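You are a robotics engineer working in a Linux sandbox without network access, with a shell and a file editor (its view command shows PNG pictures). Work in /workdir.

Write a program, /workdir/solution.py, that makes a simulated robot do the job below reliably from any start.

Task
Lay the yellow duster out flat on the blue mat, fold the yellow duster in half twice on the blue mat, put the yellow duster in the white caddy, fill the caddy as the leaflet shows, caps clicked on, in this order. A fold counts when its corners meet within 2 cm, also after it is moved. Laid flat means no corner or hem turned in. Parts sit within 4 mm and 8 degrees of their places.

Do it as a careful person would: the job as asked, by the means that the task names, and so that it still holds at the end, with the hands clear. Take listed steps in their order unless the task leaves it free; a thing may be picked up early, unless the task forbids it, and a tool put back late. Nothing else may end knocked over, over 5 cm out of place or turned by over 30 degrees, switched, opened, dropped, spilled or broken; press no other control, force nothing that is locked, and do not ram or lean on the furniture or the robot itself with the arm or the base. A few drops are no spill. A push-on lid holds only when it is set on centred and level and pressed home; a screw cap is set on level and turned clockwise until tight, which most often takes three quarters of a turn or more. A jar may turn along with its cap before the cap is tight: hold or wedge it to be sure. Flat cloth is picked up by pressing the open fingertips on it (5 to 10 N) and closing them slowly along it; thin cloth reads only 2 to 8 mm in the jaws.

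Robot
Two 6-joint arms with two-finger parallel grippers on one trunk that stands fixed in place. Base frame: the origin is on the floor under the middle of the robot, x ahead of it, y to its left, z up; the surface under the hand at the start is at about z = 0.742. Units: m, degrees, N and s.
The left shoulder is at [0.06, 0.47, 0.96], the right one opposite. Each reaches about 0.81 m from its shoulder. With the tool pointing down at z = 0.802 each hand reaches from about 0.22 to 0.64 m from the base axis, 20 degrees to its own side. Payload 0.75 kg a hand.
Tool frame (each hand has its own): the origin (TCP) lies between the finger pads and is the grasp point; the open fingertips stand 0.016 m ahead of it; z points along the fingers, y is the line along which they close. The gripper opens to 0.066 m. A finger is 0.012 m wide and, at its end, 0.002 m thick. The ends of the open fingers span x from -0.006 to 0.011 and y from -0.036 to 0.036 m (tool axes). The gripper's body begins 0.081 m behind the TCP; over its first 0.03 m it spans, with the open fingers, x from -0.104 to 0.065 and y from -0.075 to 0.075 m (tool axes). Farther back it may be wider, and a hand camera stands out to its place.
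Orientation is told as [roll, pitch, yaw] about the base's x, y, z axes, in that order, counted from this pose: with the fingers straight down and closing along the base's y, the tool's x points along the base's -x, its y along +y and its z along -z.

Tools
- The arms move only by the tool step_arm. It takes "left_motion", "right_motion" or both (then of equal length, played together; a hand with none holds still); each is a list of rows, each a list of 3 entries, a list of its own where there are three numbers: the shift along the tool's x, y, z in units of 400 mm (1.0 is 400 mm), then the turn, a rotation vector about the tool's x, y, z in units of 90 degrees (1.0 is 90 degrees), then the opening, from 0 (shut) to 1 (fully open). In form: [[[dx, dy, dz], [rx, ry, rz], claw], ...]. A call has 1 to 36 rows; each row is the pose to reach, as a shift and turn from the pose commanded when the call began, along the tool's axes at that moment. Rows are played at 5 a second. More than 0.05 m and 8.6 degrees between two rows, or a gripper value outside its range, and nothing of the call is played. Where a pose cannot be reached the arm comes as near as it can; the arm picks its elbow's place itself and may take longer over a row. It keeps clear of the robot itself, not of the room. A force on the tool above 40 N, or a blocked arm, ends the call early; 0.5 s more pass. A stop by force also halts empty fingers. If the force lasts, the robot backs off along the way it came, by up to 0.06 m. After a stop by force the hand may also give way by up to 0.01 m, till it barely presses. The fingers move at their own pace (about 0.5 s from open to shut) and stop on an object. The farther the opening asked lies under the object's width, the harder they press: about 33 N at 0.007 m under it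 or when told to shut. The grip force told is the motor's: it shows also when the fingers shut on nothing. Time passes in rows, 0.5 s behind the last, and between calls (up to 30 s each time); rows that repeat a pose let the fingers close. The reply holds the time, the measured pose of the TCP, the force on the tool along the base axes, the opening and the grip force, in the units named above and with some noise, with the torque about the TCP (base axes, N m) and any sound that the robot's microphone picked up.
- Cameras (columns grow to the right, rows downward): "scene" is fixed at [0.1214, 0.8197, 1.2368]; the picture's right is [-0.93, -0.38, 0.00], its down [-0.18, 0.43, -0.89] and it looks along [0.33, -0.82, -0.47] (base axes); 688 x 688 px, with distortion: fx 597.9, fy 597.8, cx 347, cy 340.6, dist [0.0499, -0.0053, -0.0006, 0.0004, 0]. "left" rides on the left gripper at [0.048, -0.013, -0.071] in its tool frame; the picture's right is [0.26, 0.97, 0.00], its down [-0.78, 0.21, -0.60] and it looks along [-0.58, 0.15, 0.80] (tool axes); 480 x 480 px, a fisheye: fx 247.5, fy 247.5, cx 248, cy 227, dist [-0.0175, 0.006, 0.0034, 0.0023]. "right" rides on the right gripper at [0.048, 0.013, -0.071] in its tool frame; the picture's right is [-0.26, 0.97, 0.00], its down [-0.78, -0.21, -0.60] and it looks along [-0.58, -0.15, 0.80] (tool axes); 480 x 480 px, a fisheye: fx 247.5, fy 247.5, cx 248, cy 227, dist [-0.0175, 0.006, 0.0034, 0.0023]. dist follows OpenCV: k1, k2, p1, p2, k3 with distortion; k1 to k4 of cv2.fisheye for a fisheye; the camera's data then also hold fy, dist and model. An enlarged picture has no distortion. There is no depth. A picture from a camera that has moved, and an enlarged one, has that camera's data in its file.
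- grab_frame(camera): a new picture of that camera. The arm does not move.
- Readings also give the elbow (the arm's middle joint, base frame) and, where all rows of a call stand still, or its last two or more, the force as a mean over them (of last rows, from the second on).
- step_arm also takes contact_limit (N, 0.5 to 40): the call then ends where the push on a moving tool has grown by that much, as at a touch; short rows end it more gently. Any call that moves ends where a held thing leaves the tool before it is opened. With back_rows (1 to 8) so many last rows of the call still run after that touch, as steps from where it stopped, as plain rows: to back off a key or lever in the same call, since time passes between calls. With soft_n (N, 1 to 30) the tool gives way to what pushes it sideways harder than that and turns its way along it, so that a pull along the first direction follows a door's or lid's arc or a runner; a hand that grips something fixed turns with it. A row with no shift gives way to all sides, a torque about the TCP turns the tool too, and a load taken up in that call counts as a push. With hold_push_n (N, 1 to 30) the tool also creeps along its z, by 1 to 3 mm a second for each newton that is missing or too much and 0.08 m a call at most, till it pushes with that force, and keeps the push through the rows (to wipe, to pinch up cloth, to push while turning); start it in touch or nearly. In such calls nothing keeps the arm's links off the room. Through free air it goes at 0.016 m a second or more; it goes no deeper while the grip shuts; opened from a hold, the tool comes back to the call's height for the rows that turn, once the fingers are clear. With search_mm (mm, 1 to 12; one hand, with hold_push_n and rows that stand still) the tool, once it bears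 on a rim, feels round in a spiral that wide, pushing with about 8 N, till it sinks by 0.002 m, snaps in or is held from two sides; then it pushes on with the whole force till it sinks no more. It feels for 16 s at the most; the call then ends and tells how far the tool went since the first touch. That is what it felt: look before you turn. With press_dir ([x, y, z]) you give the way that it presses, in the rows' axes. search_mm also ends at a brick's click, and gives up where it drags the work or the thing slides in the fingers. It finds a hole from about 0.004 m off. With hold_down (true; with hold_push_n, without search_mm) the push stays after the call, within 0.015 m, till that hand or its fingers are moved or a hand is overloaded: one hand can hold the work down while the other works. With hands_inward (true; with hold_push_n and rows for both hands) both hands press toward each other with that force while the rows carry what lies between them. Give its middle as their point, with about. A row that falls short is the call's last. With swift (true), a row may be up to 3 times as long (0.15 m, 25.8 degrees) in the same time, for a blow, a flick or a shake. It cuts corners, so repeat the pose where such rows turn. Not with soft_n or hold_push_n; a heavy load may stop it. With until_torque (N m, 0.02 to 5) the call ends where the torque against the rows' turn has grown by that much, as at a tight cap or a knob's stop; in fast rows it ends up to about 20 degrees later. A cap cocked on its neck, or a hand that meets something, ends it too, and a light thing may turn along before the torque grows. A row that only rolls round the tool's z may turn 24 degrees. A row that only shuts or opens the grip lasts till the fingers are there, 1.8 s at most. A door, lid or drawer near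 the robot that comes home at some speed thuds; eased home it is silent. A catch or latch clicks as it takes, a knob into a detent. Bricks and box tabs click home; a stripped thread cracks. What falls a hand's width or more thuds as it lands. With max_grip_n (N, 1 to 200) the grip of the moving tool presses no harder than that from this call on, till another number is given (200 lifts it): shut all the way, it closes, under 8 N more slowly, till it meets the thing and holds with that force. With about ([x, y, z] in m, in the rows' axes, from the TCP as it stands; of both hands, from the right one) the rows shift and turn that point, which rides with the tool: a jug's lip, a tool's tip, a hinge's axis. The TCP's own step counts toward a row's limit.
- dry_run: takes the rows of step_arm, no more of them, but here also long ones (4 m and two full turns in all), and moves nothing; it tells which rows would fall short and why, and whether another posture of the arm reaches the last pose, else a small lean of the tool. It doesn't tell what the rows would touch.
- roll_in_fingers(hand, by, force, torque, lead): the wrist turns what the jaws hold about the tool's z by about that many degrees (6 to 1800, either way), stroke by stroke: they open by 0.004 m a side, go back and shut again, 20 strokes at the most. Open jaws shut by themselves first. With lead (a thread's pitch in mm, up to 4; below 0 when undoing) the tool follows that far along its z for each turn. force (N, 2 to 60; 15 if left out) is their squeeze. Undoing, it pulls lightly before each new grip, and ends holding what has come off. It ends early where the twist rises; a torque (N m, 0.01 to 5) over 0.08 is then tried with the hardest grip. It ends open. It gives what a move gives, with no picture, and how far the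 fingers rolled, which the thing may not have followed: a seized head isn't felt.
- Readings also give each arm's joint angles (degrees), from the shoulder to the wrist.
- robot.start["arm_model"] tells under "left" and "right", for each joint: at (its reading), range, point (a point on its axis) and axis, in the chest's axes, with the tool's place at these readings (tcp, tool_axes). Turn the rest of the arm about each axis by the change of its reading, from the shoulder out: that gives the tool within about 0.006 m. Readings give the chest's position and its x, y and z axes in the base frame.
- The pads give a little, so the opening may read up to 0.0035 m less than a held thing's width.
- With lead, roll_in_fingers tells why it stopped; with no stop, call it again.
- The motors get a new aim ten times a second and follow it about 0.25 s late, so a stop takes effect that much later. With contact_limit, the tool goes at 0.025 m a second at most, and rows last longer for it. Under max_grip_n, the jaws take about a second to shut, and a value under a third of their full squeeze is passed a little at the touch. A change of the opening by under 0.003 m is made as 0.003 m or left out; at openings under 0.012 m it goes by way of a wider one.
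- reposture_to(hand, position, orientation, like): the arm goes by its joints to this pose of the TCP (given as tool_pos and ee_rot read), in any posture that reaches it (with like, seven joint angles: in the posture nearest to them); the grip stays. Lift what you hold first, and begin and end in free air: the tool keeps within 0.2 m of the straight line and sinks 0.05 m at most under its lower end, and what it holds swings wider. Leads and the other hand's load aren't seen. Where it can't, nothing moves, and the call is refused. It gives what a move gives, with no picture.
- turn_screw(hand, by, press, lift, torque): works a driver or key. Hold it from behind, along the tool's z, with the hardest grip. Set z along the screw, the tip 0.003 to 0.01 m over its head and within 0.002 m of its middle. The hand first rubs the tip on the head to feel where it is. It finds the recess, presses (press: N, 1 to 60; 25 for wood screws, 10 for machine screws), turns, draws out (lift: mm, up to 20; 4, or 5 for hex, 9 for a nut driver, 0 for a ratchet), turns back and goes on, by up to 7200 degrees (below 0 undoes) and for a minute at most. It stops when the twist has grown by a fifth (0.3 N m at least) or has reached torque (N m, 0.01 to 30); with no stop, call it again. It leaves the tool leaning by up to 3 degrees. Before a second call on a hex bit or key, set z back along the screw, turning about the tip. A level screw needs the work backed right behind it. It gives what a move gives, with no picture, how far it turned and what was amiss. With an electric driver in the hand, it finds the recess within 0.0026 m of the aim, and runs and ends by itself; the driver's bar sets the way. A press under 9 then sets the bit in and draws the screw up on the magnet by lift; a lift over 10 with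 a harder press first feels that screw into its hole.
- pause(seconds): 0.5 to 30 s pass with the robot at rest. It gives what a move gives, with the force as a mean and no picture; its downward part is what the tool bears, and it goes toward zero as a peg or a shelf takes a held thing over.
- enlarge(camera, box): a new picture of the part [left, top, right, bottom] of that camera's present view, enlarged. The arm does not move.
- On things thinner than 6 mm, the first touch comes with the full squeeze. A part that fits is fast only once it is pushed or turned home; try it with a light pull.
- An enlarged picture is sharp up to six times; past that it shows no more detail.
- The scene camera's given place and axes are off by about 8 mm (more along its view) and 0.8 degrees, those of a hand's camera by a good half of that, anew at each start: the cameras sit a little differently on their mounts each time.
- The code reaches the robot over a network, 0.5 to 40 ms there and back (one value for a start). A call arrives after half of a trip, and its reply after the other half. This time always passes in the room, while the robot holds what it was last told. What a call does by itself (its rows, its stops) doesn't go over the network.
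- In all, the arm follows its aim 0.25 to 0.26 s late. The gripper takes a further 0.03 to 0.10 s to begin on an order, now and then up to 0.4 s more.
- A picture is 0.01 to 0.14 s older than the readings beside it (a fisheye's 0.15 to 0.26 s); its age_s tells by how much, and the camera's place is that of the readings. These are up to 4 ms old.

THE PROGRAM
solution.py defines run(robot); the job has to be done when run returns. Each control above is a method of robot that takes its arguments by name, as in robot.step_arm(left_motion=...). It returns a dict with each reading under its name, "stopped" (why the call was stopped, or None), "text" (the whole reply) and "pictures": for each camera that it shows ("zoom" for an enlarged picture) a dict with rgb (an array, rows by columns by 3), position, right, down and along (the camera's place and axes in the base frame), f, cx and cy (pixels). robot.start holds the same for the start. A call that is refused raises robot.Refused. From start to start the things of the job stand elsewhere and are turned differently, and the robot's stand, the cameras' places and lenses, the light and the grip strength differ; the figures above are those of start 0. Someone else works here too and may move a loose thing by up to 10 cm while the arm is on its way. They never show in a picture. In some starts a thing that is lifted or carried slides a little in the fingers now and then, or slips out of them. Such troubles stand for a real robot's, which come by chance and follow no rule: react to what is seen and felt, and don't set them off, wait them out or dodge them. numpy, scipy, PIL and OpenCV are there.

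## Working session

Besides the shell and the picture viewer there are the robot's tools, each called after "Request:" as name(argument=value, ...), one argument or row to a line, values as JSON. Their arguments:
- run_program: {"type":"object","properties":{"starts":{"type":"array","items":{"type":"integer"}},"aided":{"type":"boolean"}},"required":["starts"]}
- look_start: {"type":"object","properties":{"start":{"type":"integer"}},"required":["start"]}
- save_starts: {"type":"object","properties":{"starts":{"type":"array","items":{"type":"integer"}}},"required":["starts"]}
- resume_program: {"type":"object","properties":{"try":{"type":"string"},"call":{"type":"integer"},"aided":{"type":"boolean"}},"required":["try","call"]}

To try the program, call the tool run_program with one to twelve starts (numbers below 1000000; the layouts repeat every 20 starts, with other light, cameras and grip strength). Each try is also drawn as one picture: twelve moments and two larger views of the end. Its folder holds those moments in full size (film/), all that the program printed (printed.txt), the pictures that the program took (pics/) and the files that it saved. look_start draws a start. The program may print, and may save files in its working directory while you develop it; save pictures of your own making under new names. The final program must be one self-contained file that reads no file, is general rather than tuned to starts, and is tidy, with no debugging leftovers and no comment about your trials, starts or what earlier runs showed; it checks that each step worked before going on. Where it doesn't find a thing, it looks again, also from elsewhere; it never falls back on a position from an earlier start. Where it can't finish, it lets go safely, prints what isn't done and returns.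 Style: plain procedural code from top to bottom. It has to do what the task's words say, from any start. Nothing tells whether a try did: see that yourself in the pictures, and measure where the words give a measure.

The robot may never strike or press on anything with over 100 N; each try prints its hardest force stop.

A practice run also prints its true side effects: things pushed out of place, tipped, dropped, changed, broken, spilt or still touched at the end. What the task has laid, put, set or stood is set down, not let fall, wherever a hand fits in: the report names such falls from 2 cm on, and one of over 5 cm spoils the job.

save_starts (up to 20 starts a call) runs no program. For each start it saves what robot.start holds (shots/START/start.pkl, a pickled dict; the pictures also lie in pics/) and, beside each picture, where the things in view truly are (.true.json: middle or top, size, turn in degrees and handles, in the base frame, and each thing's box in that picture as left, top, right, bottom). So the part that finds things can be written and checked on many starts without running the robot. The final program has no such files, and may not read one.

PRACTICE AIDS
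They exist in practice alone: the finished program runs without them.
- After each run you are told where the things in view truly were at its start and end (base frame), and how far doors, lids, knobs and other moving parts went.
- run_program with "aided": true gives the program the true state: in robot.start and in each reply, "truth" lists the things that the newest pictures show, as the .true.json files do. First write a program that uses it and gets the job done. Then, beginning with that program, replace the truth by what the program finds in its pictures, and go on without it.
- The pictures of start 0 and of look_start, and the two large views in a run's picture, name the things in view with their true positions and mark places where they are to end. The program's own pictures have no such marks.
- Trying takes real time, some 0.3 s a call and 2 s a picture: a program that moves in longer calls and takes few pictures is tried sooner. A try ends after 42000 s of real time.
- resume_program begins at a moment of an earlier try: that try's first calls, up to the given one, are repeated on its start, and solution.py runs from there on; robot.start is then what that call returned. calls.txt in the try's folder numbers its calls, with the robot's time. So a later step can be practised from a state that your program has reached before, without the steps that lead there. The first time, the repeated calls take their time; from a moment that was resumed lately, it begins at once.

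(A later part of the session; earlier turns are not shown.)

```bash
cd /workdir && cat src/g_clothsee.py && cat dev/devtools.py dev/e9.py dev/e21.py
```

```text
# ---------------------------------------------------------------- seeing the duster

SIDE_LENGTH = 0.313
CELL = 0.0015
PLAN = np.stack([*np.meshgrid(np.arange(0.15, 0.87, CELL), np.arange(-0.6, 0.68, CELL), indexing="ij")], -1)


def cloth_mask(view):
    h, s, v = hsv(view)
    sure = tidy((h > 40) & (h < 62) & (s > 0.5) & (v > 25), 2)
    return tidy((h > 38) & (h < 90) & (s > 0.25) & grow(sure, 8))


def bare_mask(view):
    """Where the mat, the table or the caddy is seen."""
    h, s, v = hsv(view)
    return ((h > 150) & (h < 250) & (s > 0.15) & (v > 50) & ((h > 196) | (s < 0.4))) | ((s < 0.3) & (v > 100))


def footprint(views, heights):
    """The cells of the plan over which, at one of the heights, some camera sees the duster and none sees past it."""
    masks = [(cloth_mask(view), bare_mask(view)) for view in views]
    found = np.zeros(PLAN.shape[:2], bool)
    for z in heights:
        points = np.dstack([PLAN, np.full(PLAN.shape[:2], MAT_Z + z)])
        seen, past = np.zeros_like(found), np.zeros_like(found)
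        for view, (cloth, bare) in zip(views, masks):
            pixels = project(view, points)
            seen |= sample(cloth.astype(np.float32), pixels) > 0.5
            past |= sample((bare & ~cloth).astype(np.float32), pixels) > 0.5
        found |= seen & ~past
    labels, count = ndimage.label(tidy(found, 2))
    sizes = np.bincount(labels.ravel())[1:]
    return ndimage.binary_fill_holes(labels == 1 + sizes.argmax()) if count and sizes.max() * CELL ** 2 > 0.004 else None


def outline_of(cells, spacing=0.002):
    """Evenly spaced points round a footprint, anticlockwise."""
    contour = max(cv2.findContours(cells.astype(np.uint8), cv2.RETR_EXTERNAL, cv2.CHAIN_APPROX_NONE)[0], key=len)[:, 0]
    points = ndimage.gaussian_filter1d(PLAN[contour[:, 1], contour[:, 0]], 1.0, axis=0, mode="wrap")
    if cv2.contourArea(points.astype(np.float32), True) < 0:
        points = points[::-1]
    points = np.vstack([points, points[:1]])
    along = np.r_[0, np.cumsum(norm(np.diff(points, axis=0)))]
    marks = np.arange(0, along[-1], spacing)
    return np.c_[np.interp(marks, along, points[:, 0]), np.interp(marks, along, points[:, 1])]


def cross(a, b):
    return a[..., 0] * b[..., 1] - a[..., 1] * b[..., 0]


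def inner_angles(outline, span):
    ahead, behind = np.roll(outline, -span, 0) - outline, np.roll(outline, span, 0) - outline
    return np.degrees(np.arctan2(cross(ahead, behind), (ahead * behind).sum(1))) % 360


def outline_tips(outline):
    """The outline's convex vertices: place, inward direction, angle and index."""
    angles = inner_angles(outline, 10)
    found = []
    for i in np.flatnonzero((angles < 150) & (angles == ndimage.minimum_filter1d(angles, 21, mode="wrap"))):
        ahead = np.roll(outline, -i, 0)
        behind = np.roll(ahead[::-1], 1, 0)
        a, b = unit(ahead[13] - ahead[3]), unit(behind[13] - behind[3])
        found.append(dict(at=outline[i], inward=unit(unit(ahead[18] - ahead[0]) + unit(behind[18] - behind[0])), index=i,
                          angle=np.degrees(np.arctan2(cross(a, b), a @ b))))
    return found


def bulge(outline, a, b):
    """How far the outline strays from the straight line between two of its points, the shorter way round."""
    i, j = sorted(norm(outline - point).argmin() for point in (a, b))
    between = outline[i:j + 1] if j - i < len(outline) / 2 else np.vstack([outline[j:], outline[:i + 1]])
    return np.abs(cross(between - a, unit(b - a))).max()


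def edge_at(cloth, near, inward):
    """The point of the outline on the line through a point, on the side that inward points away from."""
    off = cloth["outline"] - near
    return near + inward * (off[np.abs(cross(off, inward)) < 0.012] @ inward).min()


def survey_pose(hand, centre, height=1.13):
    heading = bearing(hand, centre)
    out = min(0.46, norm(centre[:2] - S["shoulder"][hand][:2]) - 0.13)
    return at_height(S["shoulder"][hand][:2] + out * direction(heading), height), facing(heading, 8), JAW


def box_round(centre, half, top=MAT_Z):
    return np.array([[centre[0] + a * half, centre[1] + b * half, z] for a in (-1, 0, 1) for b in (-1, 0, 1) for z in (MAT_Z, top)])


def quad_of(outline):
    """The four corners of a roughly rectangular outline, anticlockwise, and those of the least rectangle round it."""
    box = cv2.boxPoints(cv2.minAreaRect((outline * 1000).astype(np.float32))).astype(float) / 1000
    box = box if cross(box[1] - box[0], box[2] - box[1]) > 0 else box[::-1]
    outward = unit(box - np.roll(box, 1, 0)) + unit(box - np.roll(box, -1, 0))
    return np.array([sharpened(outline, i) for i in (outline @ outward.T).argmax(0)]), box


def sharpened(outline, index):
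    """Where the two sides of a rounded vertex meet."""
    ahead = np.roll(outline, -index, 0)
    behind = np.roll(ahead[::-1], 1, 0)
    (p, a), (q, b) = [(side[5:12].mean(0), unit(side[14:22].mean(0) - side[5:12].mean(0))) for side in (ahead, behind)]
    shift = p + a * cross(q - p, b) / (cross(a, b) + 1e-9) - outline[index]
    return outline[index] + shift * min(1, 0.008 / norm(shift))


def describe_cloth(views, heights=(0.002, 0.012, 0.024)):
    cells = footprint(views, heights)
    if cells is None:
        return None
    outline = outline_of(cells)
    corners, box = quad_of(outline)
    return dict(views=views, outline=outline, tips=outline_tips(outline), centre=PLAN[cells].mean(0),
                share=cells.sum() * (CELL / SIDE_LENGTH) ** 2, corners=corners, box=box)


def survey(centre, half=0.25):
    """Look down on the duster from two places: with both hands, or with one where it lies to a side."""
    if abs(centre[1]) < 0.21:
        travel({hand: survey_pose(hand, centre) for hand in HANDS}, hold=1)
        return describe_cloth([look(hand, box_round(centre, half)) for hand in HANDS])
    hand, views = "left" if centre[1] > 0 else "right", []
    for shift in ([0.06, 0.05], [0.0, -0.12]):
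        R = facing(bearing(hand, centre), 8)
        p = pulled_in(hand, at_height(centre + np.multiply(shift, [1, SIDE[hand]]), 1.02), R)
        travel({hand: (p, R, JAW), OTHER[hand]: rest_pose(OTHER[hand])}, hold=1)
        views.append(look(hand, box_round(centre, 0.7 * half)))
    return describe_cloth(views)


def find_cloth(near, half=0.25):
    """Look for the duster about a place, and then all over the table."""
    for spot in [near] + list(S["mat"][:2] + np.array([[0, 0], [-0.1, 0.34], [-0.05, -0.34], [0.15, 0.3]])):
        cloth = survey(spot, half)
        if cloth is not None and np.abs(cloth["outline"] - spot).max() > 0.96 * half:
            cloth = survey(cloth["centre"], 0.28)
        if cloth is not None:
            return cloth
        half = 0.3
    raise GiveUp("the duster was not found")


def cloth_light(view):
    """The logarithm of the duster's brightness, far less beside it; where fingers are in the way; and where the duster is."""
    if "light" not in view:
        light, seen = np.log(view["rgb"][..., :2].astype(np.float32).mean(2) + 5), cloth_mask(view)
        view["light"] = np.dstack([np.where(seen, light, light - 0.6), grow(finger_mask(view), 14), seen]).astype(np.float32)
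    return view["light"]


def edges_at(view, at, outward):
    """The edges that are met on the way out through a point, each as a point and a direction. The last is the outline.

    The edge of a layer that lies on another shows as a thin dark line."""
    along = np.array([-outward[1], outward[0], 0])
    out, across, slopes = np.arange(-0.045, 0.06, 0.0005), np.arange(-0.011, 0.0111, 0.001), np.arange(-0.3, 0.31, 0.05)
    outward, drops = at_height(outward, 0), []
    for slope in slopes:
        points = at + (out[:, None] + slope * across)[..., None] * outward + across[:, None] * along
        light, hidden, seen = cv2.split(sample(cloth_light(view), project(view, points), 1))
        light = ndimage.gaussian_filter1d(ndimage.uniform_filter1d(light, 5, axis=1), 1.0, axis=0)
        lines = ndimage.grey_closing(light, size=(13, 1)) - light
        steps = np.roll(light, 2, 0) - np.roll(light, -2, 0) - 0.15
        drops.append(np.median(np.maximum(lines, steps) * (ndimage.maximum_filter(hidden, 7) < 0.5), axis=1)[:-2])
    drop = np.max(drops, axis=0)
    drop[:6] = 0
    last = np.flatnonzero((seen[:, len(across) // 2] > 0.5) & (hidden[:, len(across) // 2] < 0.5))
    peaks = signal.find_peaks(drop, 0.04, distance=5, prominence=0.025)[0]
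    return [((at + out[i] * outward)[:2], unit(along + slopes[np.array(drops)[:, i - 1:i + 2].sum(1).argmax()] * outward)[:2])
            for i in peaks if len(last) and i < last[-1] + 4]


def top_corner(view, near, sides):
    """The corner of the uppermost layer, looked for about a point; sides are the two outward directions there."""
    corner = near[:2] - 0.02 * (sides[0] + sides[1])
    edges = [(corner, sides[1]), (corner, sides[0])]
    for i in (0, 1, 0, 1):
        found = edges_at(view, at_height(corner - 0.014 * sides[1 - i], near[2]), sides[i])
        if not found:
            return None
        edges[i] = found[0]
        (p, a), (q, b) = edges
        corner = p + a * cross(q - p, b) / cross(a, b)
    return corner


def outer_corners(view, near, sides):
    """The corners of the duster's outline about a point that point out between two directions, and the corner of the angle that just holds them."""
    steps = np.arange(-0.06, 0.04, 0.0005)
    plan = near[:2] + steps[:, None, None] * sides[0] + steps[:, None] * sides[1]
    pixels = project(view, np.dstack([plan, np.full(plan.shape[:2], near[2])]))
    seen, hidden = sample(cloth_mask(view).astype(np.float32), pixels) > 0.5, sample(cloth_light(view), pixels, 1)[..., 1] > 0.5
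    contours = cv2.findContours(seen.astype(np.uint8), cv2.RETR_EXTERNAL, cv2.CHAIN_APPROX_NONE)[0]
    if not contours:
        return [], near[:2]
    cells = max(contours, key=len)[:, 0]
    reach = ndimage.gaussian_filter1d(cells.sum(1).astype(float), 1, mode="wrap")
    peaks = signal.find_peaks(np.roll(reach, -reach.argmin()), prominence=4)[0] + reach.argmin()
    close = cells[np.abs(cells - cells[reach.argmax()]).max(1) < 70]
    return ([plan[row, column] for column, row in cells[peaks % len(cells)] if min(row, column) > 10 and not hidden[row, column]],
            plan[close[:, 1].max(), close[:, 0].max()])


def on_mat(points, margin=0.0):
    return (np.abs((points - S["mat"][:2]) @ turn_z(S["mat"][2])[:2, :2]) < MAT_HALF - margin).all()


def ground_at(xy):
    """The height of what a thing lies or stands on there."""
    if "caddy" in S and np.abs((xy[:2] - S["caddy"][:2]) @ turn_z(S["caddy"][2])[:2, :2]).max() < TRAY_HALF:
        return FLOOR_Z
    return MAT_Z if on_mat(xy[:2]) else TABLE_Z

# ================= development only =================
import os, pickle, time, json, traceback
np.set_printoptions(precision=4, suppress=True, linewidth=170)
DEV = dict(log=[], t0=time.time(), n=0)
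def dbg(*a):
    with open('dbg.txt', 'a') as f:
        print('[%d %.0fs]' % (DEV['n'], S['reply']['t'] if 'reply' in S else 0), *a, file=f)
def start_no():
    return int(os.getcwd().split('start')[-1].split('_')[0])
class Spy:
    def __init__(s, robot): s.r = robot; s.start = robot.start; s.Refused = robot.Refused
    def __getattr__(s, name):
        def call(**kw):
            r = getattr(s.r, name)(**kw)
            DEV['n'] += 1
            if r.get('truth'): DEV['truth'] = {**DEV.get('truth', {}), **{t['name'] + ('2' if t['name'] == 'white caddy' and 'centre' in t else ''): t for t in r['truth']}}
            e = {k: v for k, v in r.items() if k not in ('pictures',)}
            e.update(n=DEV['n'], wall=time.time() - DEV['t0'], call=name, kw=kw, aim=dict(S.get('aim', {})), command=dict(S.get('command', {})))
            DEV['log'].append(e)
            if r.get('stopped'): dbg('STOP', r['stopped'])
            for k in r:
                if 'sound' in k or 'heard' in k: dbg('SOUND', k, r[k])
            return r
        return call
def truth(name): return DEV['truth'][name]
_look = look
def look(camera, around=None):
    v = _look(camera, around)
    v['n'] = DEV['n']
    DEV['log'][-1]['view'] = {k: x for k, x in v.items() if k != 'rgb'}
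    DEV['log'][-1]['view']['_live'] = v if 'mat' not in S else None
    return v
def state(): return {k: v for k, v in S.items() if k not in ('robot', 'tables')}
def checkpoint(name):
    pickle.dump((DEV['n'], state()), open('ck_%s.pkl' % name, 'wb')); dbg('CHECKPOINT', name, DEV['n'])
def restore(robot, path):
    n, st = pickle.load(open(path, 'rb')); S.clear(); S.update(st); S['robot'] = robot; DEV['n'] = n; S.setdefault('adrift', set()); S['tables'] = {}
def dev_run(robot, body):
    spy = Spy(robot)
    DEV['truth'] = {t['name'] + ('2' if t['name'] == 'white caddy' and 'centre' in t else ''): t for t in robot.start.get('truth') or []}
    try: body(spy)
    except Exception:
        dbg(traceback.format_exc()); print(traceback.format_exc().strip().split("\n")[-1])
    finally:
        for e in DEV['log']:
            if 'view' in e:
                live = e['view'].pop('_live')
                if live is not None: e['view'].update(p=live['p'], R=live['R'])
        dbg('wall', round(time.time() - DEV['t0']))
        pickle.dump((DEV['log'], state()), open('log.pkl', 'wb'))
def to_mine(p):
    t = truth('blue mat')['top']; p = np.array(p, float)
    return (p - [t[0], t[1], 0]) @ turn_z(S['mat'][2]).T + [S['mat'][0], S['mat'][1], 0]
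def true_corners(): return to_mine(truth('yellow duster')['own_corners'])
def tcloth(tag=''):
    if 'yellow duster' in DEV.get('truth', {}): dbg('T', tag, *tgaps(), ((true_corners() - [0, 0, MAT_Z]) * 1000).round().astype(int).tolist())
def load_run(name):
    import glob
    d = glob.glob('/workdir/runs/' + name)[0]
    log, st = pickle.load(open(d + '/log.pkl', 'rb')); S.clear(); S.update(st); S.setdefault('adrift', set()); S['tables'] = {}
    files = [f for f in sorted(glob.glob(d + '/pics/*.png'), key=lambda f: int(os.path.basename(f).split('_')[0])) if not os.path.basename(f).startswith('000')]
    es = [e for e in log if 'view' in e]
    files = files[len(files) - len(es):] if len(files) > len(es) else files
    for e, f in zip(es, files): e['view']['file'] = f; e['view']['truth'] = e.get('truth')
    return log, [e['view'] for e in es]
def img(v):
    if 'rgb' not in v: v['rgb'] = cv2.imread(v['file'])[..., ::-1].copy()
    return v
def grid(ims, cols, out='/workdir/v/a.png'):
    h = max(i.shape[0] for i in ims); w = max(i.shape[1] for i in ims)
    ims = [np.pad(i, ((0, h - i.shape[0]), (0, w - i.shape[1]), (0, 0))) for i in ims]
    while len(ims) % cols: ims.append(ims[0] * 0)
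    cv2.imwrite(out, np.vstack([np.hstack(ims[i:i + cols]) for i in range(0, len(ims), cols)])[..., ::-1])
def true_parts():
    for n, t in [('bottle', 'screen mist bottle'), ('tube', 'swab tube'), ('brush', 'lens brush'), ('blower', 'air blower'), ('bottle cap', 'bottle cap'), ('tube cap', 'tube cap')]:
        if t in DEV['truth']: S['parts'][n] = (at_height(to_mine(truth(t)['centre']), 0.74), UP)
    m = truth('blue mat')['top']; S['caddy'] = np.r_[to_mine([m[0] - .047, m[1] - .335, 0])[:2], S['mat'][2]]
def plan_image(cloth, marks=(), half=0.25, n=330, centre=None):
    c = cloth['centre'] if centre is None else centre
    xs = c[0] + np.linspace(half, -half, n); ys = c[1] + np.linspace(half, -half, n)
    P = np.stack([*np.meshgrid(xs, ys, indexing='ij'), np.full((n, n), MAT_Z)], -1)
    ims = [sample(v['rgb'], project(v, P)) for v in cloth['views'][:2]]
    im = np.ascontiguousarray(np.where((ims[0].max(2) < 0.6 * ims[-1].max(2))[..., None], ims[-1], ims[0]))
    px = lambda p: (int(round((c[1] + half - p[1]) / (2 * half) * (n - 1))), int(round((c[0] + half - p[0]) / (2 * half) * (n - 1))))
    for p in cloth['outline'][::3]: cv2.circle(im, px(p), 0, (255, 0, 0), -1)
    for i, t in enumerate(cloth['tips']): cv2.putText(im, str(i), px(t['at'] - 0.015 * t['inward'] + [-.005, .005]), 0, 0.4, (255, 255, 255), 1)
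    for p in cloth.get('true', []): cv2.circle(im, px(p), 4, (255, 0, 255) if p[2] > 0.752 else (0, 0, 0), 1)
    for p in marks: cv2.drawMarker(im, px(p), (0, 255, 0), cv2.MARKER_CROSS, 9, 2)
    return im
def tgaps():
    if 'yellow duster' not in DEV.get('truth', {}): return ''
    C = true_corners(); return truth('yellow duster')['lies_open'], np.round([norm(C[i] - C[j]) * 1000 for i, j in ((0, 1), (1, 2), (2, 3), (3, 0), (0, 2), (1, 3))]).astype(int).tolist()
def snap(cloth, marks=(), tag=''):
    marks = [g[0] + g[1] @ TIP for g in marks.values()] if isinstance(marks, dict) else marks or ()
    if 'yellow duster' in DEV.get('truth', {}) and DEV['log'][-1].get('truth') is not None:
        cloth['true'] = true_corners(); cloth['open'] = truth('yellow duster')['lies_open']
    im = plan_image(cloth, marks)
    cv2.putText(im, '%d n%d %s open %s' % (start_no(), DEV['n'], tag, cloth.get('open')), (3, 12), 0, 0.42, (255, 255, 255), 1)
    cv2.imwrite('snap_%04d.png' % DEV['n'], im[..., ::-1])
    pickle.dump({**{k: x for k, x in cloth.items() if k not in ('views', 'cells')}, 'tag': tag, 'marks': marks,
                 'views': [v['n'] for v in cloth['views']]}, open('cloth_%04d.pkl' % DEV['n'], 'wb'))

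TN = {'bottle': 'screen mist bottle', 'tube': 'swab tube', 'brush': 'lens brush', 'blower': 'air blower', 'bottle cap': 'bottle cap', 'tube cap': 'tube cap'}
def off_truth(name, place):
    t = DEV.get('truth', {}).get(TN[name])
    if not t or 'blue mat' not in DEV['truth']: return ''
    return 'err %s tilt %.1f/%s' % (((middle_of(name, place) - to_mine(t['centre'])) * 1000).round(1).tolist(), np.degrees(np.arccos(min(1, place[1][2]))), t.get('tilt'))
def load_truth(log):
    DEV['truth'] = {}
    for l in log:
        for t in l.get('truth') or []: DEV['truth'].setdefault(t['name'] + ('2' if t['name'] == 'white caddy' and 'centre' in t else ''), t)
def true_off(name):
    T = DEV.get('truth', {}); t = T.get(TN[name])
    if not t: return ''
    if name in CAP_ON:
        b = CAP_ON[name][0]; ref = np.array(T[TN[b]]['centre']) + [0, 0, CAP_ON[name][1] - PARTS[b][1] / 2 + PARTS[name][1] / 2]
    else:
        if 'white caddy' not in T: return ''
        ref = np.array(T['white caddy']['top']) + [WELL_ROW, WELLS[name][0], PARTS[name][1] / 2]
    return ((np.array(t['centre']) - ref) * 1000).round(1).tolist(), t.get('tilt')
def peek(hand, tag, half=0.04, scene=True):
    dbg('P', tag, 'w', width(hand), 'f', S['reply'][hand + '_grip_force'], 'F', S['reply'][hand + '_force'], 'miss', (miss(hand) * 1000).round(1).tolist()); tcloth(tag)
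    if V.get('peek'):
        p, R = pose(hand); tip = p + R @ TIP
        box = np.array([tip + half * np.array([a, b, c]) for a in (-1, 1) for b in (-1, 1) for c in (-0.5, 0.5)])
        cam = hand if half < 0.06 else 'scene'
        im = cv2.resize(look(cam, box)['rgb'], (400, 400), interpolation=cv2.INTER_AREA)
        cv2.putText(im, '%d %s' % (DEV['n'], tag), (3, 16), 0, 0.55, (255, 255, 255), 1); cv2.imwrite('peek_%04d.png' % DEV['n'], im[..., ::-1])
def variant():
    f='/workdir/dev/queue.txt'; lines=open(f).read().strip().split('\n')
    open(f,'w').write('\n'.join(lines[1:] or lines)); dbg('VARIANT',lines[0]); return eval(lines[0])
def saved_cloth(path): return pickle.load(open('/workdir/runs/'+path,'rb'))
def mark(tag, cloth=None):
    if 'yellow duster' in DEV.get('truth', {}):
        if tag == 'FLAT':
            C = true_corners(); o = np.argsort(C[:, 0])
            T = sorted(o[:2], key=lambda i: -C[i, 1]); B = sorted(o[2:], key=lambda i: -C[i, 1])
            DEV['round'] = DEV.get('round', -1) + 1
            V.update(round_variant(DEV['round']))
            dbg('ROUND', DEV['round'], round_variant(DEV['round'])); dbg('ORDER', [int(i) for i in (T[1], B[1], B[0], T[0])])
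        tcloth(tag)
    if cloth is not None:
        checkpoint('%s%d' % (tag, DEV.get('round', 0)))
        if tag != 'FLAT': snap(cloth, (), tag)
def round_variant(r): return {}
_fixed = fixed_balls
def fixed_balls():
    c = np.array(DEV['heap']); return np.vstack([_fixed(), [[c[0] + a, c[1] + b, 0.755, 0.045] for a in (-.04, .03) for b in (-.04, .04)]])
def body(robot):
    DEV['heap'] = None
    begin(robot); views = calibrate(); DEV['heap'] = truth('yellow duster')['centre']
    find_caddy()
    search_parts(list(SHAPES)); checkpoint('found')
    fill_caddy()
    travel({h: rest_pose(h) for h in HANDS}); look('scene', box_round(caddy_point([WELL_ROW, 0]), 0.1, 0.86))
_fixed = fixed_balls
def fixed_balls():
    c = np.array(DEV['heap']); return np.vstack([_fixed(), [[c[0] + a, c[1] + b, 0.755, 0.045] for a in (-.04, .03) for b in (-.04, .04)]])
_press = press_cap
def press_cap(name, clicks):
    ok = _press(name, clicks)
    if ok and start_no() != 5641 and (name == 'tube cap' or start_no() % 2):
        dbg('AGAIN'); _press(name, S['clicks']); dbg('in place', seen_in_place(name))
    return ok
def body(robot):
    DEV['heap'] = None
    begin(robot); views = calibrate(); DEV['heap'] = truth('yellow duster')['centre']
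    find_caddy()
    search_parts(list(SHAPES)); checkpoint('found')
    fill_caddy()
    travel({h: rest_pose(h) for h in HANDS}); look('scene', box_round(caddy_point([WELL_ROW, 0]), 0.1, 0.86))
```

```bash
cd /workdir && cat src/h_clothdo.py src/i_unfold.py
```

```text
# ---------------------------------------------------------------- handling the duster

V = {}  #DBG
CLOTH_GRIP = 18
LAYER = 0.0013
STROKING = 0.01                          # how far the fingers are open for a stroke


def tips_at(xy, z, R, opening):
    return tcp_for(at_height(xy, z), R), R, opening


def yaw_of(R):
    """The heading of a tool, apart from its lean."""
    axis = np.cross(R[:, 2], -UP)
    upright = rotvec(unit(axis) * np.arccos(np.clip(-R[2, 2], -1, 1))) @ R
    return angle_of(-upright[:, 0])


def pinch_options(hand, xy, ridge, opening, strict=1.0, wish=None, slides=(), tilts=(0, 12, 18, 24, 30, 36, 42)):
    """Poses for a pinch at xy whose ridge runs about along a heading, as (cost, pose), the cheapest first.

    The fingers catch best when they lean. They can also make the given slides from there."""
    options, room = [], obstacles()
    toward, ground = bearing(hand, xy), ground_at(xy)
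    shifts = [np.zeros(3)] + [at_height(slide, 0) for slide in slides]
    for off in np.r_[-90:270:15, -7.5, 7.5, 172.5, 187.5]:
        heading = toward + wrap(ridge + off - toward)
        least = least_tilt(hand, [at_height(xy, ground + z) + shift for z in (0.01, 0.06) for shift in shifts], heading, 50, 0.006)
        for tilt in [] if least is None else sorted({max(least, tilt) for tilt in tilts}):
            p, R, _ = goal = tips_at(xy, ground + 0.0055 * np.sin(np.radians(tilt)) - 0.001, facing(heading, tilt), opening)
            clear = min(gap(fine_balls(p + shift, R, opening), room) for shift in shifts + [0.04 * UP])
            if clear > 0.002 and all(reachable(hand, p + shift, R) for shift in shifts):
                cost = strict * (wrap(off, 180) / 25) ** 2 + ((tilt - 18) / (40 if tilt > 18 else 14)) ** 2 + 2 * max(0, 1 - clear / 0.025) ** 2
                options.append((cost + (wrap(heading - (toward if wish is None else wish)) / 90) ** 2, goal))
    return sorted(options, key=lambda option: option[0])


def corner_options(hand, at, inward, inset, opening, strict=1.0, wish=None, slides=()):
    """The fingers straddle the corner and fold it along its bisector, from which it springs flat again."""
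    return pinch_options(hand, at + inset * inward, angle_of(inward), opening, strict, wish, slides)


def pair_poses(options, apart=0.016):
    """The cheapest choice of an option for each hand that keeps the arms apart, as (cost, poses), or None."""
    if len(options) < 2:
        return next(((cost, {hand: goal}) for hand in options for cost, goal in options[hand]), None)
    balls = {hand: [arm_balls(hand, *goal) for _, goal in options[hand][:60]] for hand in HANDS}
    pairs = sorted((options["left"][i][0] + options["right"][j][0], i, j)
                   for i in range(len(balls["left"])) for j in range(len(balls["right"])))
    for cost, i, j in pairs:
        if gap(balls["left"][i], balls["right"][j]) > apart:
            return cost, {"left": options["left"][i][1], "right": options["right"][j][1]}
    return None


def slid(goal, by):
    return goal[0] + at_height(by, 0), goal[1], goal[2]


def shifted(hands, shifts):
    return {hand: slid(S["aim"][hand], shifts[hand]) for hand in hands}


def press_down(goals, force):
    """From just above, bring the fingertips to bear. Tells whether that went without a stop."""
    settle(list(goals), 0.002, 1)
    return not move({hand: pressed(hand, goal, force) for hand, goal in goals.items()}, step=0.008)


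def nip(goals):
    """Draw the pressing fingertips together."""
    for _ in range(3):
        set_jaws({hand: 0.0 for hand in goals}, hold=1, max_grip_n=CLOTH_GRIP)
        if all(width(hand) < 0.0008 or S["reply"][hand + "_grip_force"] > 0.7 * CLOTH_GRIP for hand in goals):
            break
    dbg('nip', *[(h[0], round(np.degrees(np.arccos(-g[1][2, 2]))), round(yaw_of(g[1])), width(h), S['reply'][h + '_grip_force'], (miss(h) * 1000).round().tolist()) for h, g in goals.items()])  #DBG


def approach(goals):
    """Take hands to just above their poses, and an idle hand out of the way."""
    ways = {hand: [raised(goal, 0.05), raised(goal, 0.02), raised(goal, 0.011)] for hand, goal in goals.items()}
    if all(norm(S["aim"][hand][0] - way[0][0]) < 0.07 and hand not in S["adrift"] for hand, way in ways.items()):
        move(ways)
    else:
        travel({hand: ways.get(hand, rest_pose(hand)) for hand in HANDS})


def take_up(goals):
    """With the fingertips pressed on it, pinch the duster and lift it a little. Tells whether every hand has cloth; if not, all let go."""
    nip(goals)
    missed = {hand: (*goal[:2], goal[2] + 0.008) for hand, goal in goals.items() if not has_cloth(hand)}
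    if missed:
        move({hand: (goal[0] + 0.02 * UP,) for hand, goal in missed.items()}, step=0.02)
        set_jaws({hand: goal[2] for hand, goal in missed.items()})
        move({hand: raised(goal, 0.011) for hand, goal in missed.items()}, step=0.02)
        press_down(missed, 10)
        nip(missed)
    if all(has_cloth(hand) for hand in goals):
        move({hand: (at_height(S["aim"][hand][0], goal[0][2] + 0.025), goal[1]) for hand, goal in goals.items()}, step=0.02)
    if all(has_cloth(hand) for hand in goals):
        return True
    dbg('MISSED')  #DBG
    let_go(goals)
    return False


def pinch(goals, gives=None):
    """Press the fingertips down, slide them by what the pinch takes up of the cloth, and take the duster up."""
    approach(goals)
    if press_down(goals, 6) and gives:
        move(shifted(goals, gives), step=0.006)
    return take_up(goals)


def unpinch(goals, slides=None):
    """Press the held cloth down and spread the fingers on it, so that the ridge between them lies flat again."""
    shut = {hand: (*goal[:2], 0.0) for hand, goal in goals.items()}
    move({hand: raised(goal, 0.011) for hand, goal in shut.items()}, step=0.01)
    press_down(shut, 4)
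    set_jaws({hand: goal[2] for hand, goal in goals.items()}, rows=4, hold=1)
    if slides:
        move(shifted(goals, slides), step=0.006)
    move({hand: (S["aim"][hand][0] + 0.045 * UP,) for hand in goals}, step=0.02)


def at_most(vector, length):
    return vector * min(1.0, length / (norm(vector) + 1e-9))


def stroke(goals, slides):
    """From just above, slide the uppermost layer of the duster with the fingertips. Friction in the joints may lift them off on the way."""
    if not press_down(goals, 3.5):
        return
    left, touch = dict(slides), {hand: pose(hand)[0][2] for hand in goals}
    for most in (0.006, 0.012, 0.015, 0.015, 0.015):
        before = {hand: pose(hand)[0] for hand in goals if norm(left[hand]) > 0.0018}
        if not before or move({hand: raised(slid(S["aim"][hand], at_most(left[hand], most)), min(0.0, touch[hand] + 0.001 - p[2]))
                               for hand, p in before.items()}, step=0.006):
            break
        for hand, p in before.items():
            left[hand] = left[hand] - (pose(hand)[0] - p)[:2] * (pose(hand)[0][2] < touch[hand] + 0.003)
    dbg('stroked', *[(h[0], (slides[h] * 1000).round().tolist(), (left[h] * 1000).round().tolist(), round((touch[h] - goals[h][0][2]) * 1000), round((pose(h)[0][2] - touch[h]) * 1000)) for h in goals])  #DBG


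def lifted_off(goals, height):
    """The poses at a height straight over where the hands have got to."""
    return {hand: (at_height(pose(hand)[0], goal[0][2] + height), *goal[1:]) for hand, goal in goals.items()}


def has_cloth(hand):
    return 0.0008 < width(hand) < 0.02


def let_go(hands, opening=0.045):
    """Open the fingers and lift them off."""
    set_jaws({h: opening for h in hands})
    move({h: (S["aim"][h][0] - 0.02 * S["aim"][h][1][:, 2] + 0.04 * UP,) for h in hands}, step=0.03)


def holding(hand, xy, height, yaw, lean=10, swing=0.0):
    """A pose with the shut fingertips at xy, so high over the mat, leaning as nearly so far as the reach allows.

    It leans away from the shoulder, or with swing that much more toward the tool's own heading."""
    toward = bearing(hand, xy) + swing * wrap(yaw - bearing(hand, xy), 180)
    steepest = None
    for tilt in sorted(np.arange(0, 66, 2.5), key=lambda tilt: abs(tilt - lean)):
        goal = tips_at(xy, MAT_Z + height, facing(toward, tilt, np.clip(wrap(yaw - toward), -150, 150)), 0.0)
        body = hand_balls(goal[0], goal[1], 0.045)
        if steepest is None or (body[:, 2] - body[:, 3])[body[:, 3] > 0.02].min() > MAT_Z + 0.006:
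            if reachable(hand, goal[0], goal[1], 0.008):
                return goal
            steepest = goal if steepest is None or goal[1][2, 2] > steepest[1][2, 2] else steepest
    if swing > 0:
        return holding(hand, xy, height, yaw, lean, swing - 0.25)
    if norm(xy - S["shoulder"][hand][:2]) < 0.5:
        steepest = tips_at(xy, MAT_Z + height, facing(toward, 0, np.clip(wrap(yaw - toward), -150, 150)), 0.0)
    p = pulled_in(hand, steepest[0], steepest[1], 0)
    if norm(p - steepest[0]) > 0.004: dbg('short', hand, np.round(xy, 3), round(height, 3), norm(p - steepest[0]).round(3))  #DBG
    return p, steepest[1], 0.0


def carry(ways, step=0.04, **options):
    """Take the fingertips through waypoints (xy, height, yaw), leaning the hands apart as far as needed."""
    for lean, swing in ((10, 0), (20, 0), (30, 0), (30, 1), (35, 1), (40, 1), (40, 0.5), (45, 1)):
        poses = {hand: [holding(hand, *point, lean, swing) for point in way] for hand, way in ways.items()}
        if way_gap(poses) > 0.015:
            break
    if lean > 10: dbg('lean', lean, swing, way_gap(poses).round(3))  #DBG
    return move(poses, step=step, **options)


def grip_of(hand):
    """Where the fingertips are meant to be, and the tool's heading."""
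    p, R, _ = S["aim"][hand]
    return (p + R @ TIP)[:2], yaw_of(R)


def line_ways(marks):
    """Waypoints for two hands that hold a line.

    A mark is the line's middle, height, heading (right to left) and length."""
    (left, left_yaw), (right, right_yaw) = grip_of("left"), grip_of("right")
    first = angle_of(left - right)
    return {hand: [(np.asarray(middle) + SIDE[hand] * span / 2 * direction(heading), height, yaw + wrap(heading - first))
                   for middle, height, heading, span in marks] for hand, yaw in zip(HANDS, (left_yaw, right_yaw))}


def hang_up(middle, height, heading, slack=0.0, **options):
    """Lift the held line, turn it and take it to a place."""
    left, right = grip_of("left")[0], grip_of("right")[0]
    start, first = (left + right) / 2, angle_of(left - right)
    return carry(line_ways([(start + t * (middle - start), h * height, first + t * wrap(heading - first), norm(left - right) - slack)
                            for t, h in ((0, 0.4), (0.15, 0.75), (0.4, 1), (0.7, 1), (1, 1))]), **options)


def held_span():
    return norm(grip_of("left")[0] - grip_of("right")[0])


def work_centre():
    """Where the middle of the flat duster is to lie: on the mat, in reach of both hands, and away from the parts."""
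    slack = MAT_HALF - SIDE_LENGTH / 2 - 0.02
    return S["mat"][:2] + np.clip([0.45 - S["mat"][0], -0.015 - 0.4 * max(0.0, S["mat"][:2].sum() - 0.6)], -slack, slack)


def drag_out(hand):
    """Let the duster hang from one hand, then draw it down along the mat's diagonal."""
    side, centre = SIDE[hand], work_centre()
    start = np.array([max(centre[0] - 0.15, S["mat"][0] - 0.18), centre[1] - side * 0.14])
    for reach in np.arange(0.16, 0.0, -0.02):
        end = centre + [0.15, side * reach]
        if room_gap(holding(hand, end, 0.02, bearing(hand, end))) > 0.04:
            break
    here, yaw = grip_of(hand)
    other = {OTHER[hand]: [rest_pose(OTHER[hand])] * 3}
    move({hand: [holding(hand, here, h, yaw + t * wrap(bearing(hand, here) - yaw), 35 * t) for h, t in ((0.15, 0.2), (0.3, 0.6), (0.5, 1))], **other})
    if has_cloth(hand):
        move({hand: holding(hand, start, 0.44, bearing(hand, start), 35)}, hold=2)
        points = [(start + t * (end - start), h) for t, h in ((0.4, 0.24), (0.85, 0.05), (1, 0.022))]
        carry({hand: [(xy, h, bearing(hand, xy)) for xy, h in points]})
    held = has_cloth(hand)
    let_go([hand])
    return held


def stretch(most):
    """Draw the hands apart till the duster is taut between them. Returns their distance then."""
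    def apart(by, **options):
        return move({h: (S["aim"][h][0] + [0, SIDE[h] * by / 2, 0],) for h in HANDS}, **options)

    apart(0.016, step=0.004)
    if most > held_span() and apart(most - held_span(), step=0.005, contact_limit=5):
        dbg('taut', round(held_span(), 3))  #DBG
        for hand in HANDS:
            find_track(hand)
        return held_span() - 0.006
    return held_span()


def lay_down(start, end, height, heading, span, hold=0):
    """Draw the hanging duster down from start to end, with the held line clear of what stands about."""
    room = obstacles()
    for slack, aside in [(slack, aside) for slack in np.arange(0, max(0.001, span - 0.29), 0.02) for aside in (0, 0.012, -0.012, 0.024, -0.024)]:
        ways = line_ways([(start + t * (end - start + [0, aside]), max(0.022, h * height), heading, span - min(1, 1.3 * t) * slack)
                          for t, h in ((0.05, 0.88), (0.45, 0.46), (0.86, 0.11), (1, 0))])
        if span < 0.3 or min(gap(fine_balls(*holding(hand, *point)[:2], 0.045), room) for hand in HANDS for point in ways[hand][1:]) > 0.012:
            break
    carry(ways, step=0.035, hold=hold)
    dbg('laid', round(slack + abs(aside), 3), *[(width(h), (miss(h) * 1000).round().tolist()) for h in HANDS])  #DBG


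def still_held():
    """Tells whether both hands still have the duster. If only one has, that one lays it down."""
    holders = [hand for hand in HANDS if has_cloth(hand)]
    if len(holders) < 2:
        dbg('LOST', holders)  #DBG
        let_go([hand for hand in HANDS if hand not in holders])
    if len(holders) == 1:
        drag_out(holders[0])
    return len(holders) == 2


# ---------------------------------------------------------------- laying the duster out

PATIENCE = 3600                          # after so many seconds the duster is not opened out any more


def by_nearness(corners):
    """The near and the far corners of a quadrangle, each by the hand on its side."""
    turns = [np.roll(corners, -i, 0) for i in range(4)]
    near_left, near_right, far_right, far_left = max(turns, key=lambda c: unit(c[2] + c[3] - c[0] - c[1])[0])
    return {"left": near_left, "right": near_right}, {"left": far_left, "right": far_right}


def is_corner(cloth, point):
    return any(norm(tip["at"] - point) < 0.011 and 60 < tip["angle"] < 120 for tip in cloth["tips"])


def is_hem(cloth, a, b, shortest, straight=0.022):
    return is_corner(cloth, a) and is_corner(cloth, b) and shortest < norm(a - b) < SIDE_LENGTH + 0.02 and bulge(cloth["outline"], a, b) < straight


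def is_flat(cloth):
    """A corner or hem that is turned in shortens a side or makes one crooked."""
    sides = list(zip(cloth["corners"], np.roll(cloth["corners"], 1, 0)))
    crooked = max(bulge(cloth["outline"], a, b) for a, b in sides)
    return cloth["share"] > 0.98 and all(is_hem(cloth, a, b, 0.298 + crooked, 0.012) for a, b in sides)


def is_nearly_flat(cloth):
    corners = cloth["corners"]
    return cloth["share"] > 0.9 and all(norm(a - b) > 0.27 and bulge(cloth["outline"], a, b) < 0.026 for a, b in zip(corners, np.roll(corners, 1, 0)))


def fetch(cloth, toward, attempt):
    """Take the duster by one corner, if it can be the farthest toward a direction, and drag it out on the mat."""
    inset, opening = ((0.022, 0.04), (0.032, 0.05), (0.045, 0.04))[attempt % 3]
    tips = sorted(cloth["tips"], key=lambda tip: 0.0006 * max(0, tip["angle"] - 110) - tip["at"] @ toward)
    for tip in tips + [dict(at=cloth["centre"], inward=-toward)]:
        hands = sorted(HANDS, key=lambda hand: SIDE[hand] * (-0.08 - tip["at"][1]))
        for hand in hands if (tip["at"] + inset * tip["inward"])[0] > S["mat"][0] - MAT_HALF[0] + 0.01 else []:
            for _, goal in corner_options(hand, tip["at"], tip["inward"], inset, opening, 0.3)[:1]:
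                snap(cloth, {hand: goal}, 'fetch')  #DBG
                return pinch({hand: goal}) and drag_out(hand)
    return False


def promise(cloth, a, b, kite):
    """How well the duster should open when it hangs from two tips. What hung lowest last time lies nearest, and is a true corner."""
    length = norm(a["at"] - b["at"])
    sharp = np.prod([np.interp(tip["angle"], [100, 140], [1, 0.5]) for tip in (a, b)])
    if kite:
        return np.exp((length - 0.4) / 0.05) * sharp
    lowest = min(a["at"][0], b["at"][0]) - cloth["outline"][:, 0].min()
    return (sharp * np.exp(-((length - 0.295) / 0.07) ** 2) * np.interp(lowest, [0.01, 0.1], [1, 0.6])
            * np.interp(bulge(cloth["outline"], a["at"], b["at"]), [0.01, 0.06], [1, 0.4]))


def best_pair(cloth, kite, attempt):
    """Poses with which to take the duster by the two tips that promise most, or None.

    Where two corners may lie on each other, the pinch is set back so that it takes the upper one alone."""
    pairs = [(promise(cloth, left, right, kite), left, right) for left in cloth["tips"] for right in cloth["tips"]
             if norm(left["at"] - right["at"]) > 0.15 and abs(wrap(angle_of(left["at"] - right["at"]) - 90)) < 100]
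    best = None
    for worth, left, right in sorted(pairs, key=lambda pair: -pair[0]):
        if best is not None and worth < best[0]:
            break
        skew, options = wrap(angle_of(left["at"] - right["at"]) - 90), {}
        for hand, tip in zip(HANDS, (left, right)):
            doubled = not kite and cloth["share"] < 0.7 and tip["angle"] > 72
            inset, opening = (((0.038, 0.036), (0.055, 0.04), (0.022, 0.036)) if doubled else ((0.025, 0.044), (0.035, 0.05), (0.02, 0.044)))[attempt % 3]
            options[hand] = corner_options(hand, tip["at"], tip["inward"], inset, opening, 0.3, skew - SIDE[hand] * 35)
        found = pair_poses(options)
        if found and (best is None or worth * (1 - 0.03 * found[0]) > best[0]):
            best = worth * (1 - 0.03 * found[0]), found[1]


def spread_away(goals):
    """Lift the duster by two points and lay it down away from the robot; aslant if it hangs by its diagonal."""
    centre = work_centre()
    near = np.array([max(0.27, centre[0] - 0.21), centre[1]])
    if not pinch(goals):
        return False
    hang_up(near, 0.33, 90, 0.02)
    if not still_held():
        return False
    span = stretch(0.39)
    if span < 0.325:
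        lay_down(near, centre + [0.15, 0], 0.33, 90, span)
    else:
        carry(line_ways([(near + [0.01, 0.04], 0.27, 62, span)]))
        lay_down(near + [0.01, 0.04], np.array([centre[0] + 0.07, S["mat"][1] - 0.005]), 0.27, 62, span)
    let_go(HANDS)
    return True


def near_corner_poses(corners, inset, opening, gives=None):
    near, far = by_nearness(corners)
    inward = {h: unit(unit(far[h] - near[h]) + unit(near[OTHER[h]] - near[h])) for h in HANDS}
    found = pair_poses({h: corner_options(h, near[h] + (gives[h] if gives else 0), inward[h], inset, opening, 3) for h in HANDS})
    return found and found[1]


def square_at(centre, turn=0.0):
    return centre + SIDE_LENGTH / 2 * np.array([[-1, -1], [1, -1], [1, 1], [-1, 1]]) @ turn_z(turn)[:2, :2].T


def spread_toward(cloth, attempt):
    """Lift the duster by its near corners, lay it down toward the robot and spread the corners out again."""
    inset, opening, give = 0.018 + 0.004 * (attempt % 2), 0.032 + 0.006 * (attempt % 2), 0.003
    centre, near = work_centre(), by_nearness(cloth["corners"])[0]
    goals = near_corner_poses(cloth["corners"], inset, opening)
    ends = near_corner_poses(square_at(centre), inset, opening, {h: np.array([0, -SIDE[h] * give]) for h in HANDS})
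    snap(cloth, goals, 'toward')  #DBG
    if not goals or not ends or not pinch(goals, {h: (give + 0.002) * unit(near[OTHER[h]] - near[h]) for h in HANDS}):
        return False
    far = np.array([min(centre[0] + 0.21, 0.69), centre[1]])
    span = SIDE_LENGTH - inset * 2 ** 0.5 - 2 * give
    hang_up(far, 0.32, 90, held_span() - span)
    if not still_held():
        return False
    lay_down(far, centre + [inset / 2 ** 0.5 - SIDE_LENGTH / 2 + 0.008, 0], 0.32, 90, span)
    unpinch(ends, {h: np.array([-0.004, SIDE[h] * (give + 0.005)]) for h in HANDS})
    return True


def iron(points, inward, pulls):
    """Skim out over two points of the hem, to knock flat what stands up there, and on the way pull them out."""
    options, runs = {}, {}
    for hand in HANDS:
        for runs[hand] in np.outer([-0.026, -0.014, 0.0], inward[hand]):
            options[hand] = corner_options(hand, points[hand], inward[hand], 0.028, STROKING, 0, None, [0.03 * inward[hand], pulls[hand] + runs[hand]])
            if options[hand]:
                break
    found = pair_poses({hand: options[hand] for hand in HANDS if options[hand]})
    dbg('iron', found and list(found[1]), *[(pulls[h] * 1000).round().tolist() for h in HANDS])  #DBG
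    if found:
        goals = {h: raised(goal, 0.002) for h, goal in found[1].items()}
        approach({h: slid(goal, 0.03 * inward[h]) for h, goal in goals.items()})
        move({h: [raised(slid(goal, 0.025 * inward[h]), 0.004), raised(goal, 0.004)] for h, goal in goals.items()}, step=0.012)
        stroke(goals, pulls)
        move({h: [goal, slid(goal, runs[h]), raised(slid(goal, runs[h]), 0.04)] for h, goal in lifted_off(goals, 0.004).items()}, step=0.012)


def smooth(cloth):
    """Stroke the corners, and the sides if they are drawn in, out to where they lie when the duster is flat."""
    corners, centre = cloth["corners"], cloth["corners"].mean(0)
    ideal = square_at(centre, np.degrees(np.angle(((corners - centre) @ [1, 1j] * 1j ** -np.arange(4)).sum())) + 135)
    (near, far), (ideal_near, ideal_far) = by_nearness(corners), by_nearness(ideal)
    across = {h: unit(ideal_near[OTHER[h]] - ideal_near[h]) for h in HANDS}
    waist = {h: edge_at(cloth, centre, across[h]) for h in HANDS}
    lack = SIDE_LENGTH - norm(waist["left"] - waist["right"])
    if lack > 0.012:
        iron(waist, across, {h: -(lack / 2 + 0.003) * across[h] for h in HANDS})
    for row, ideal_row in ((near, ideal_near), (far, ideal_far)):
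        inward = {h: unit(centre - row[h]) for h in HANDS}
        iron(row, inward, {h: at_most(ideal_row[h] - row[h] - 0.004 * inward[h], 0.03) for h in HANDS})


def lay_flat(cloth, toward):
    """Open the duster out, beginning with its corner that lies toward a direction. Returns what is seen of it when it is flat."""
    last, best, idle, spreads, smoothings = None, 0.0, 0 if cloth["share"] > 0.45 else 9, 0, 0
    for step in range(100):
        near, whole = by_nearness(cloth["corners"])[0], on_mat(cloth["corners"])
        best, idle = (cloth["share"], 0) if last and cloth["share"] > best + 0.08 else (best, idle + (last != "smoothed"))
        dbg('STEP', step, last, round(cloth['share'], 3), (norm(cloth['corners'] - np.roll(cloth['corners'], 1, 0)) * 1000).round().tolist(), [int(is_corner(cloth, c)) for c in cloth['corners']], tgaps()); tcloth('step')  #DBG
        if last == "smoothed" and whole and is_flat(cloth):
            return cloth
        if S["reply"]["t"] > PATIENCE:
            break
        if smoothings < 2 and whole and is_nearly_flat(cloth):
            snap(cloth, {}, 'smooth')  #DBG
            smooth(cloth)
            last, spreads, smoothings = "smoothed", spreads + 0.5, smoothings + 1
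        elif idle > (8 if cloth["share"] > 0.8 else 5) or not on_mat(cloth["centre"], 0.06):
            last, best, spreads, smoothings = "kite" if fetch(cloth, toward, step) else None, 0.0, 0, 0
            toward = direction(180 + 40 * (step % 3 - 1)) if last else toward
        elif last != "missed" and spreads < 3 and (
                cloth["share"] > 0.88 and norm(near["left"] - near["right"]) > 0.28
                or cloth["share"] > 0.72 and is_hem(cloth, near["left"], near["right"], 0.285 if last == "laid" else 0.295)):
            last, spreads, smoothings = "spread" if spread_toward(cloth, spreads) else "missed", spreads + 1, 0
        else:
            goals = best_pair(cloth, last == "kite", idle)
            snap(cloth, goals, 'pair')  #DBG
            last, idle = ("laid", idle) if goals and spread_away(goals) else (last, idle + 1)
            spreads = smoothings = 0
        cloth = find_cloth(work_centre() if last else cloth["centre"])
    raise GiveUp("the duster does not lie flat")
```

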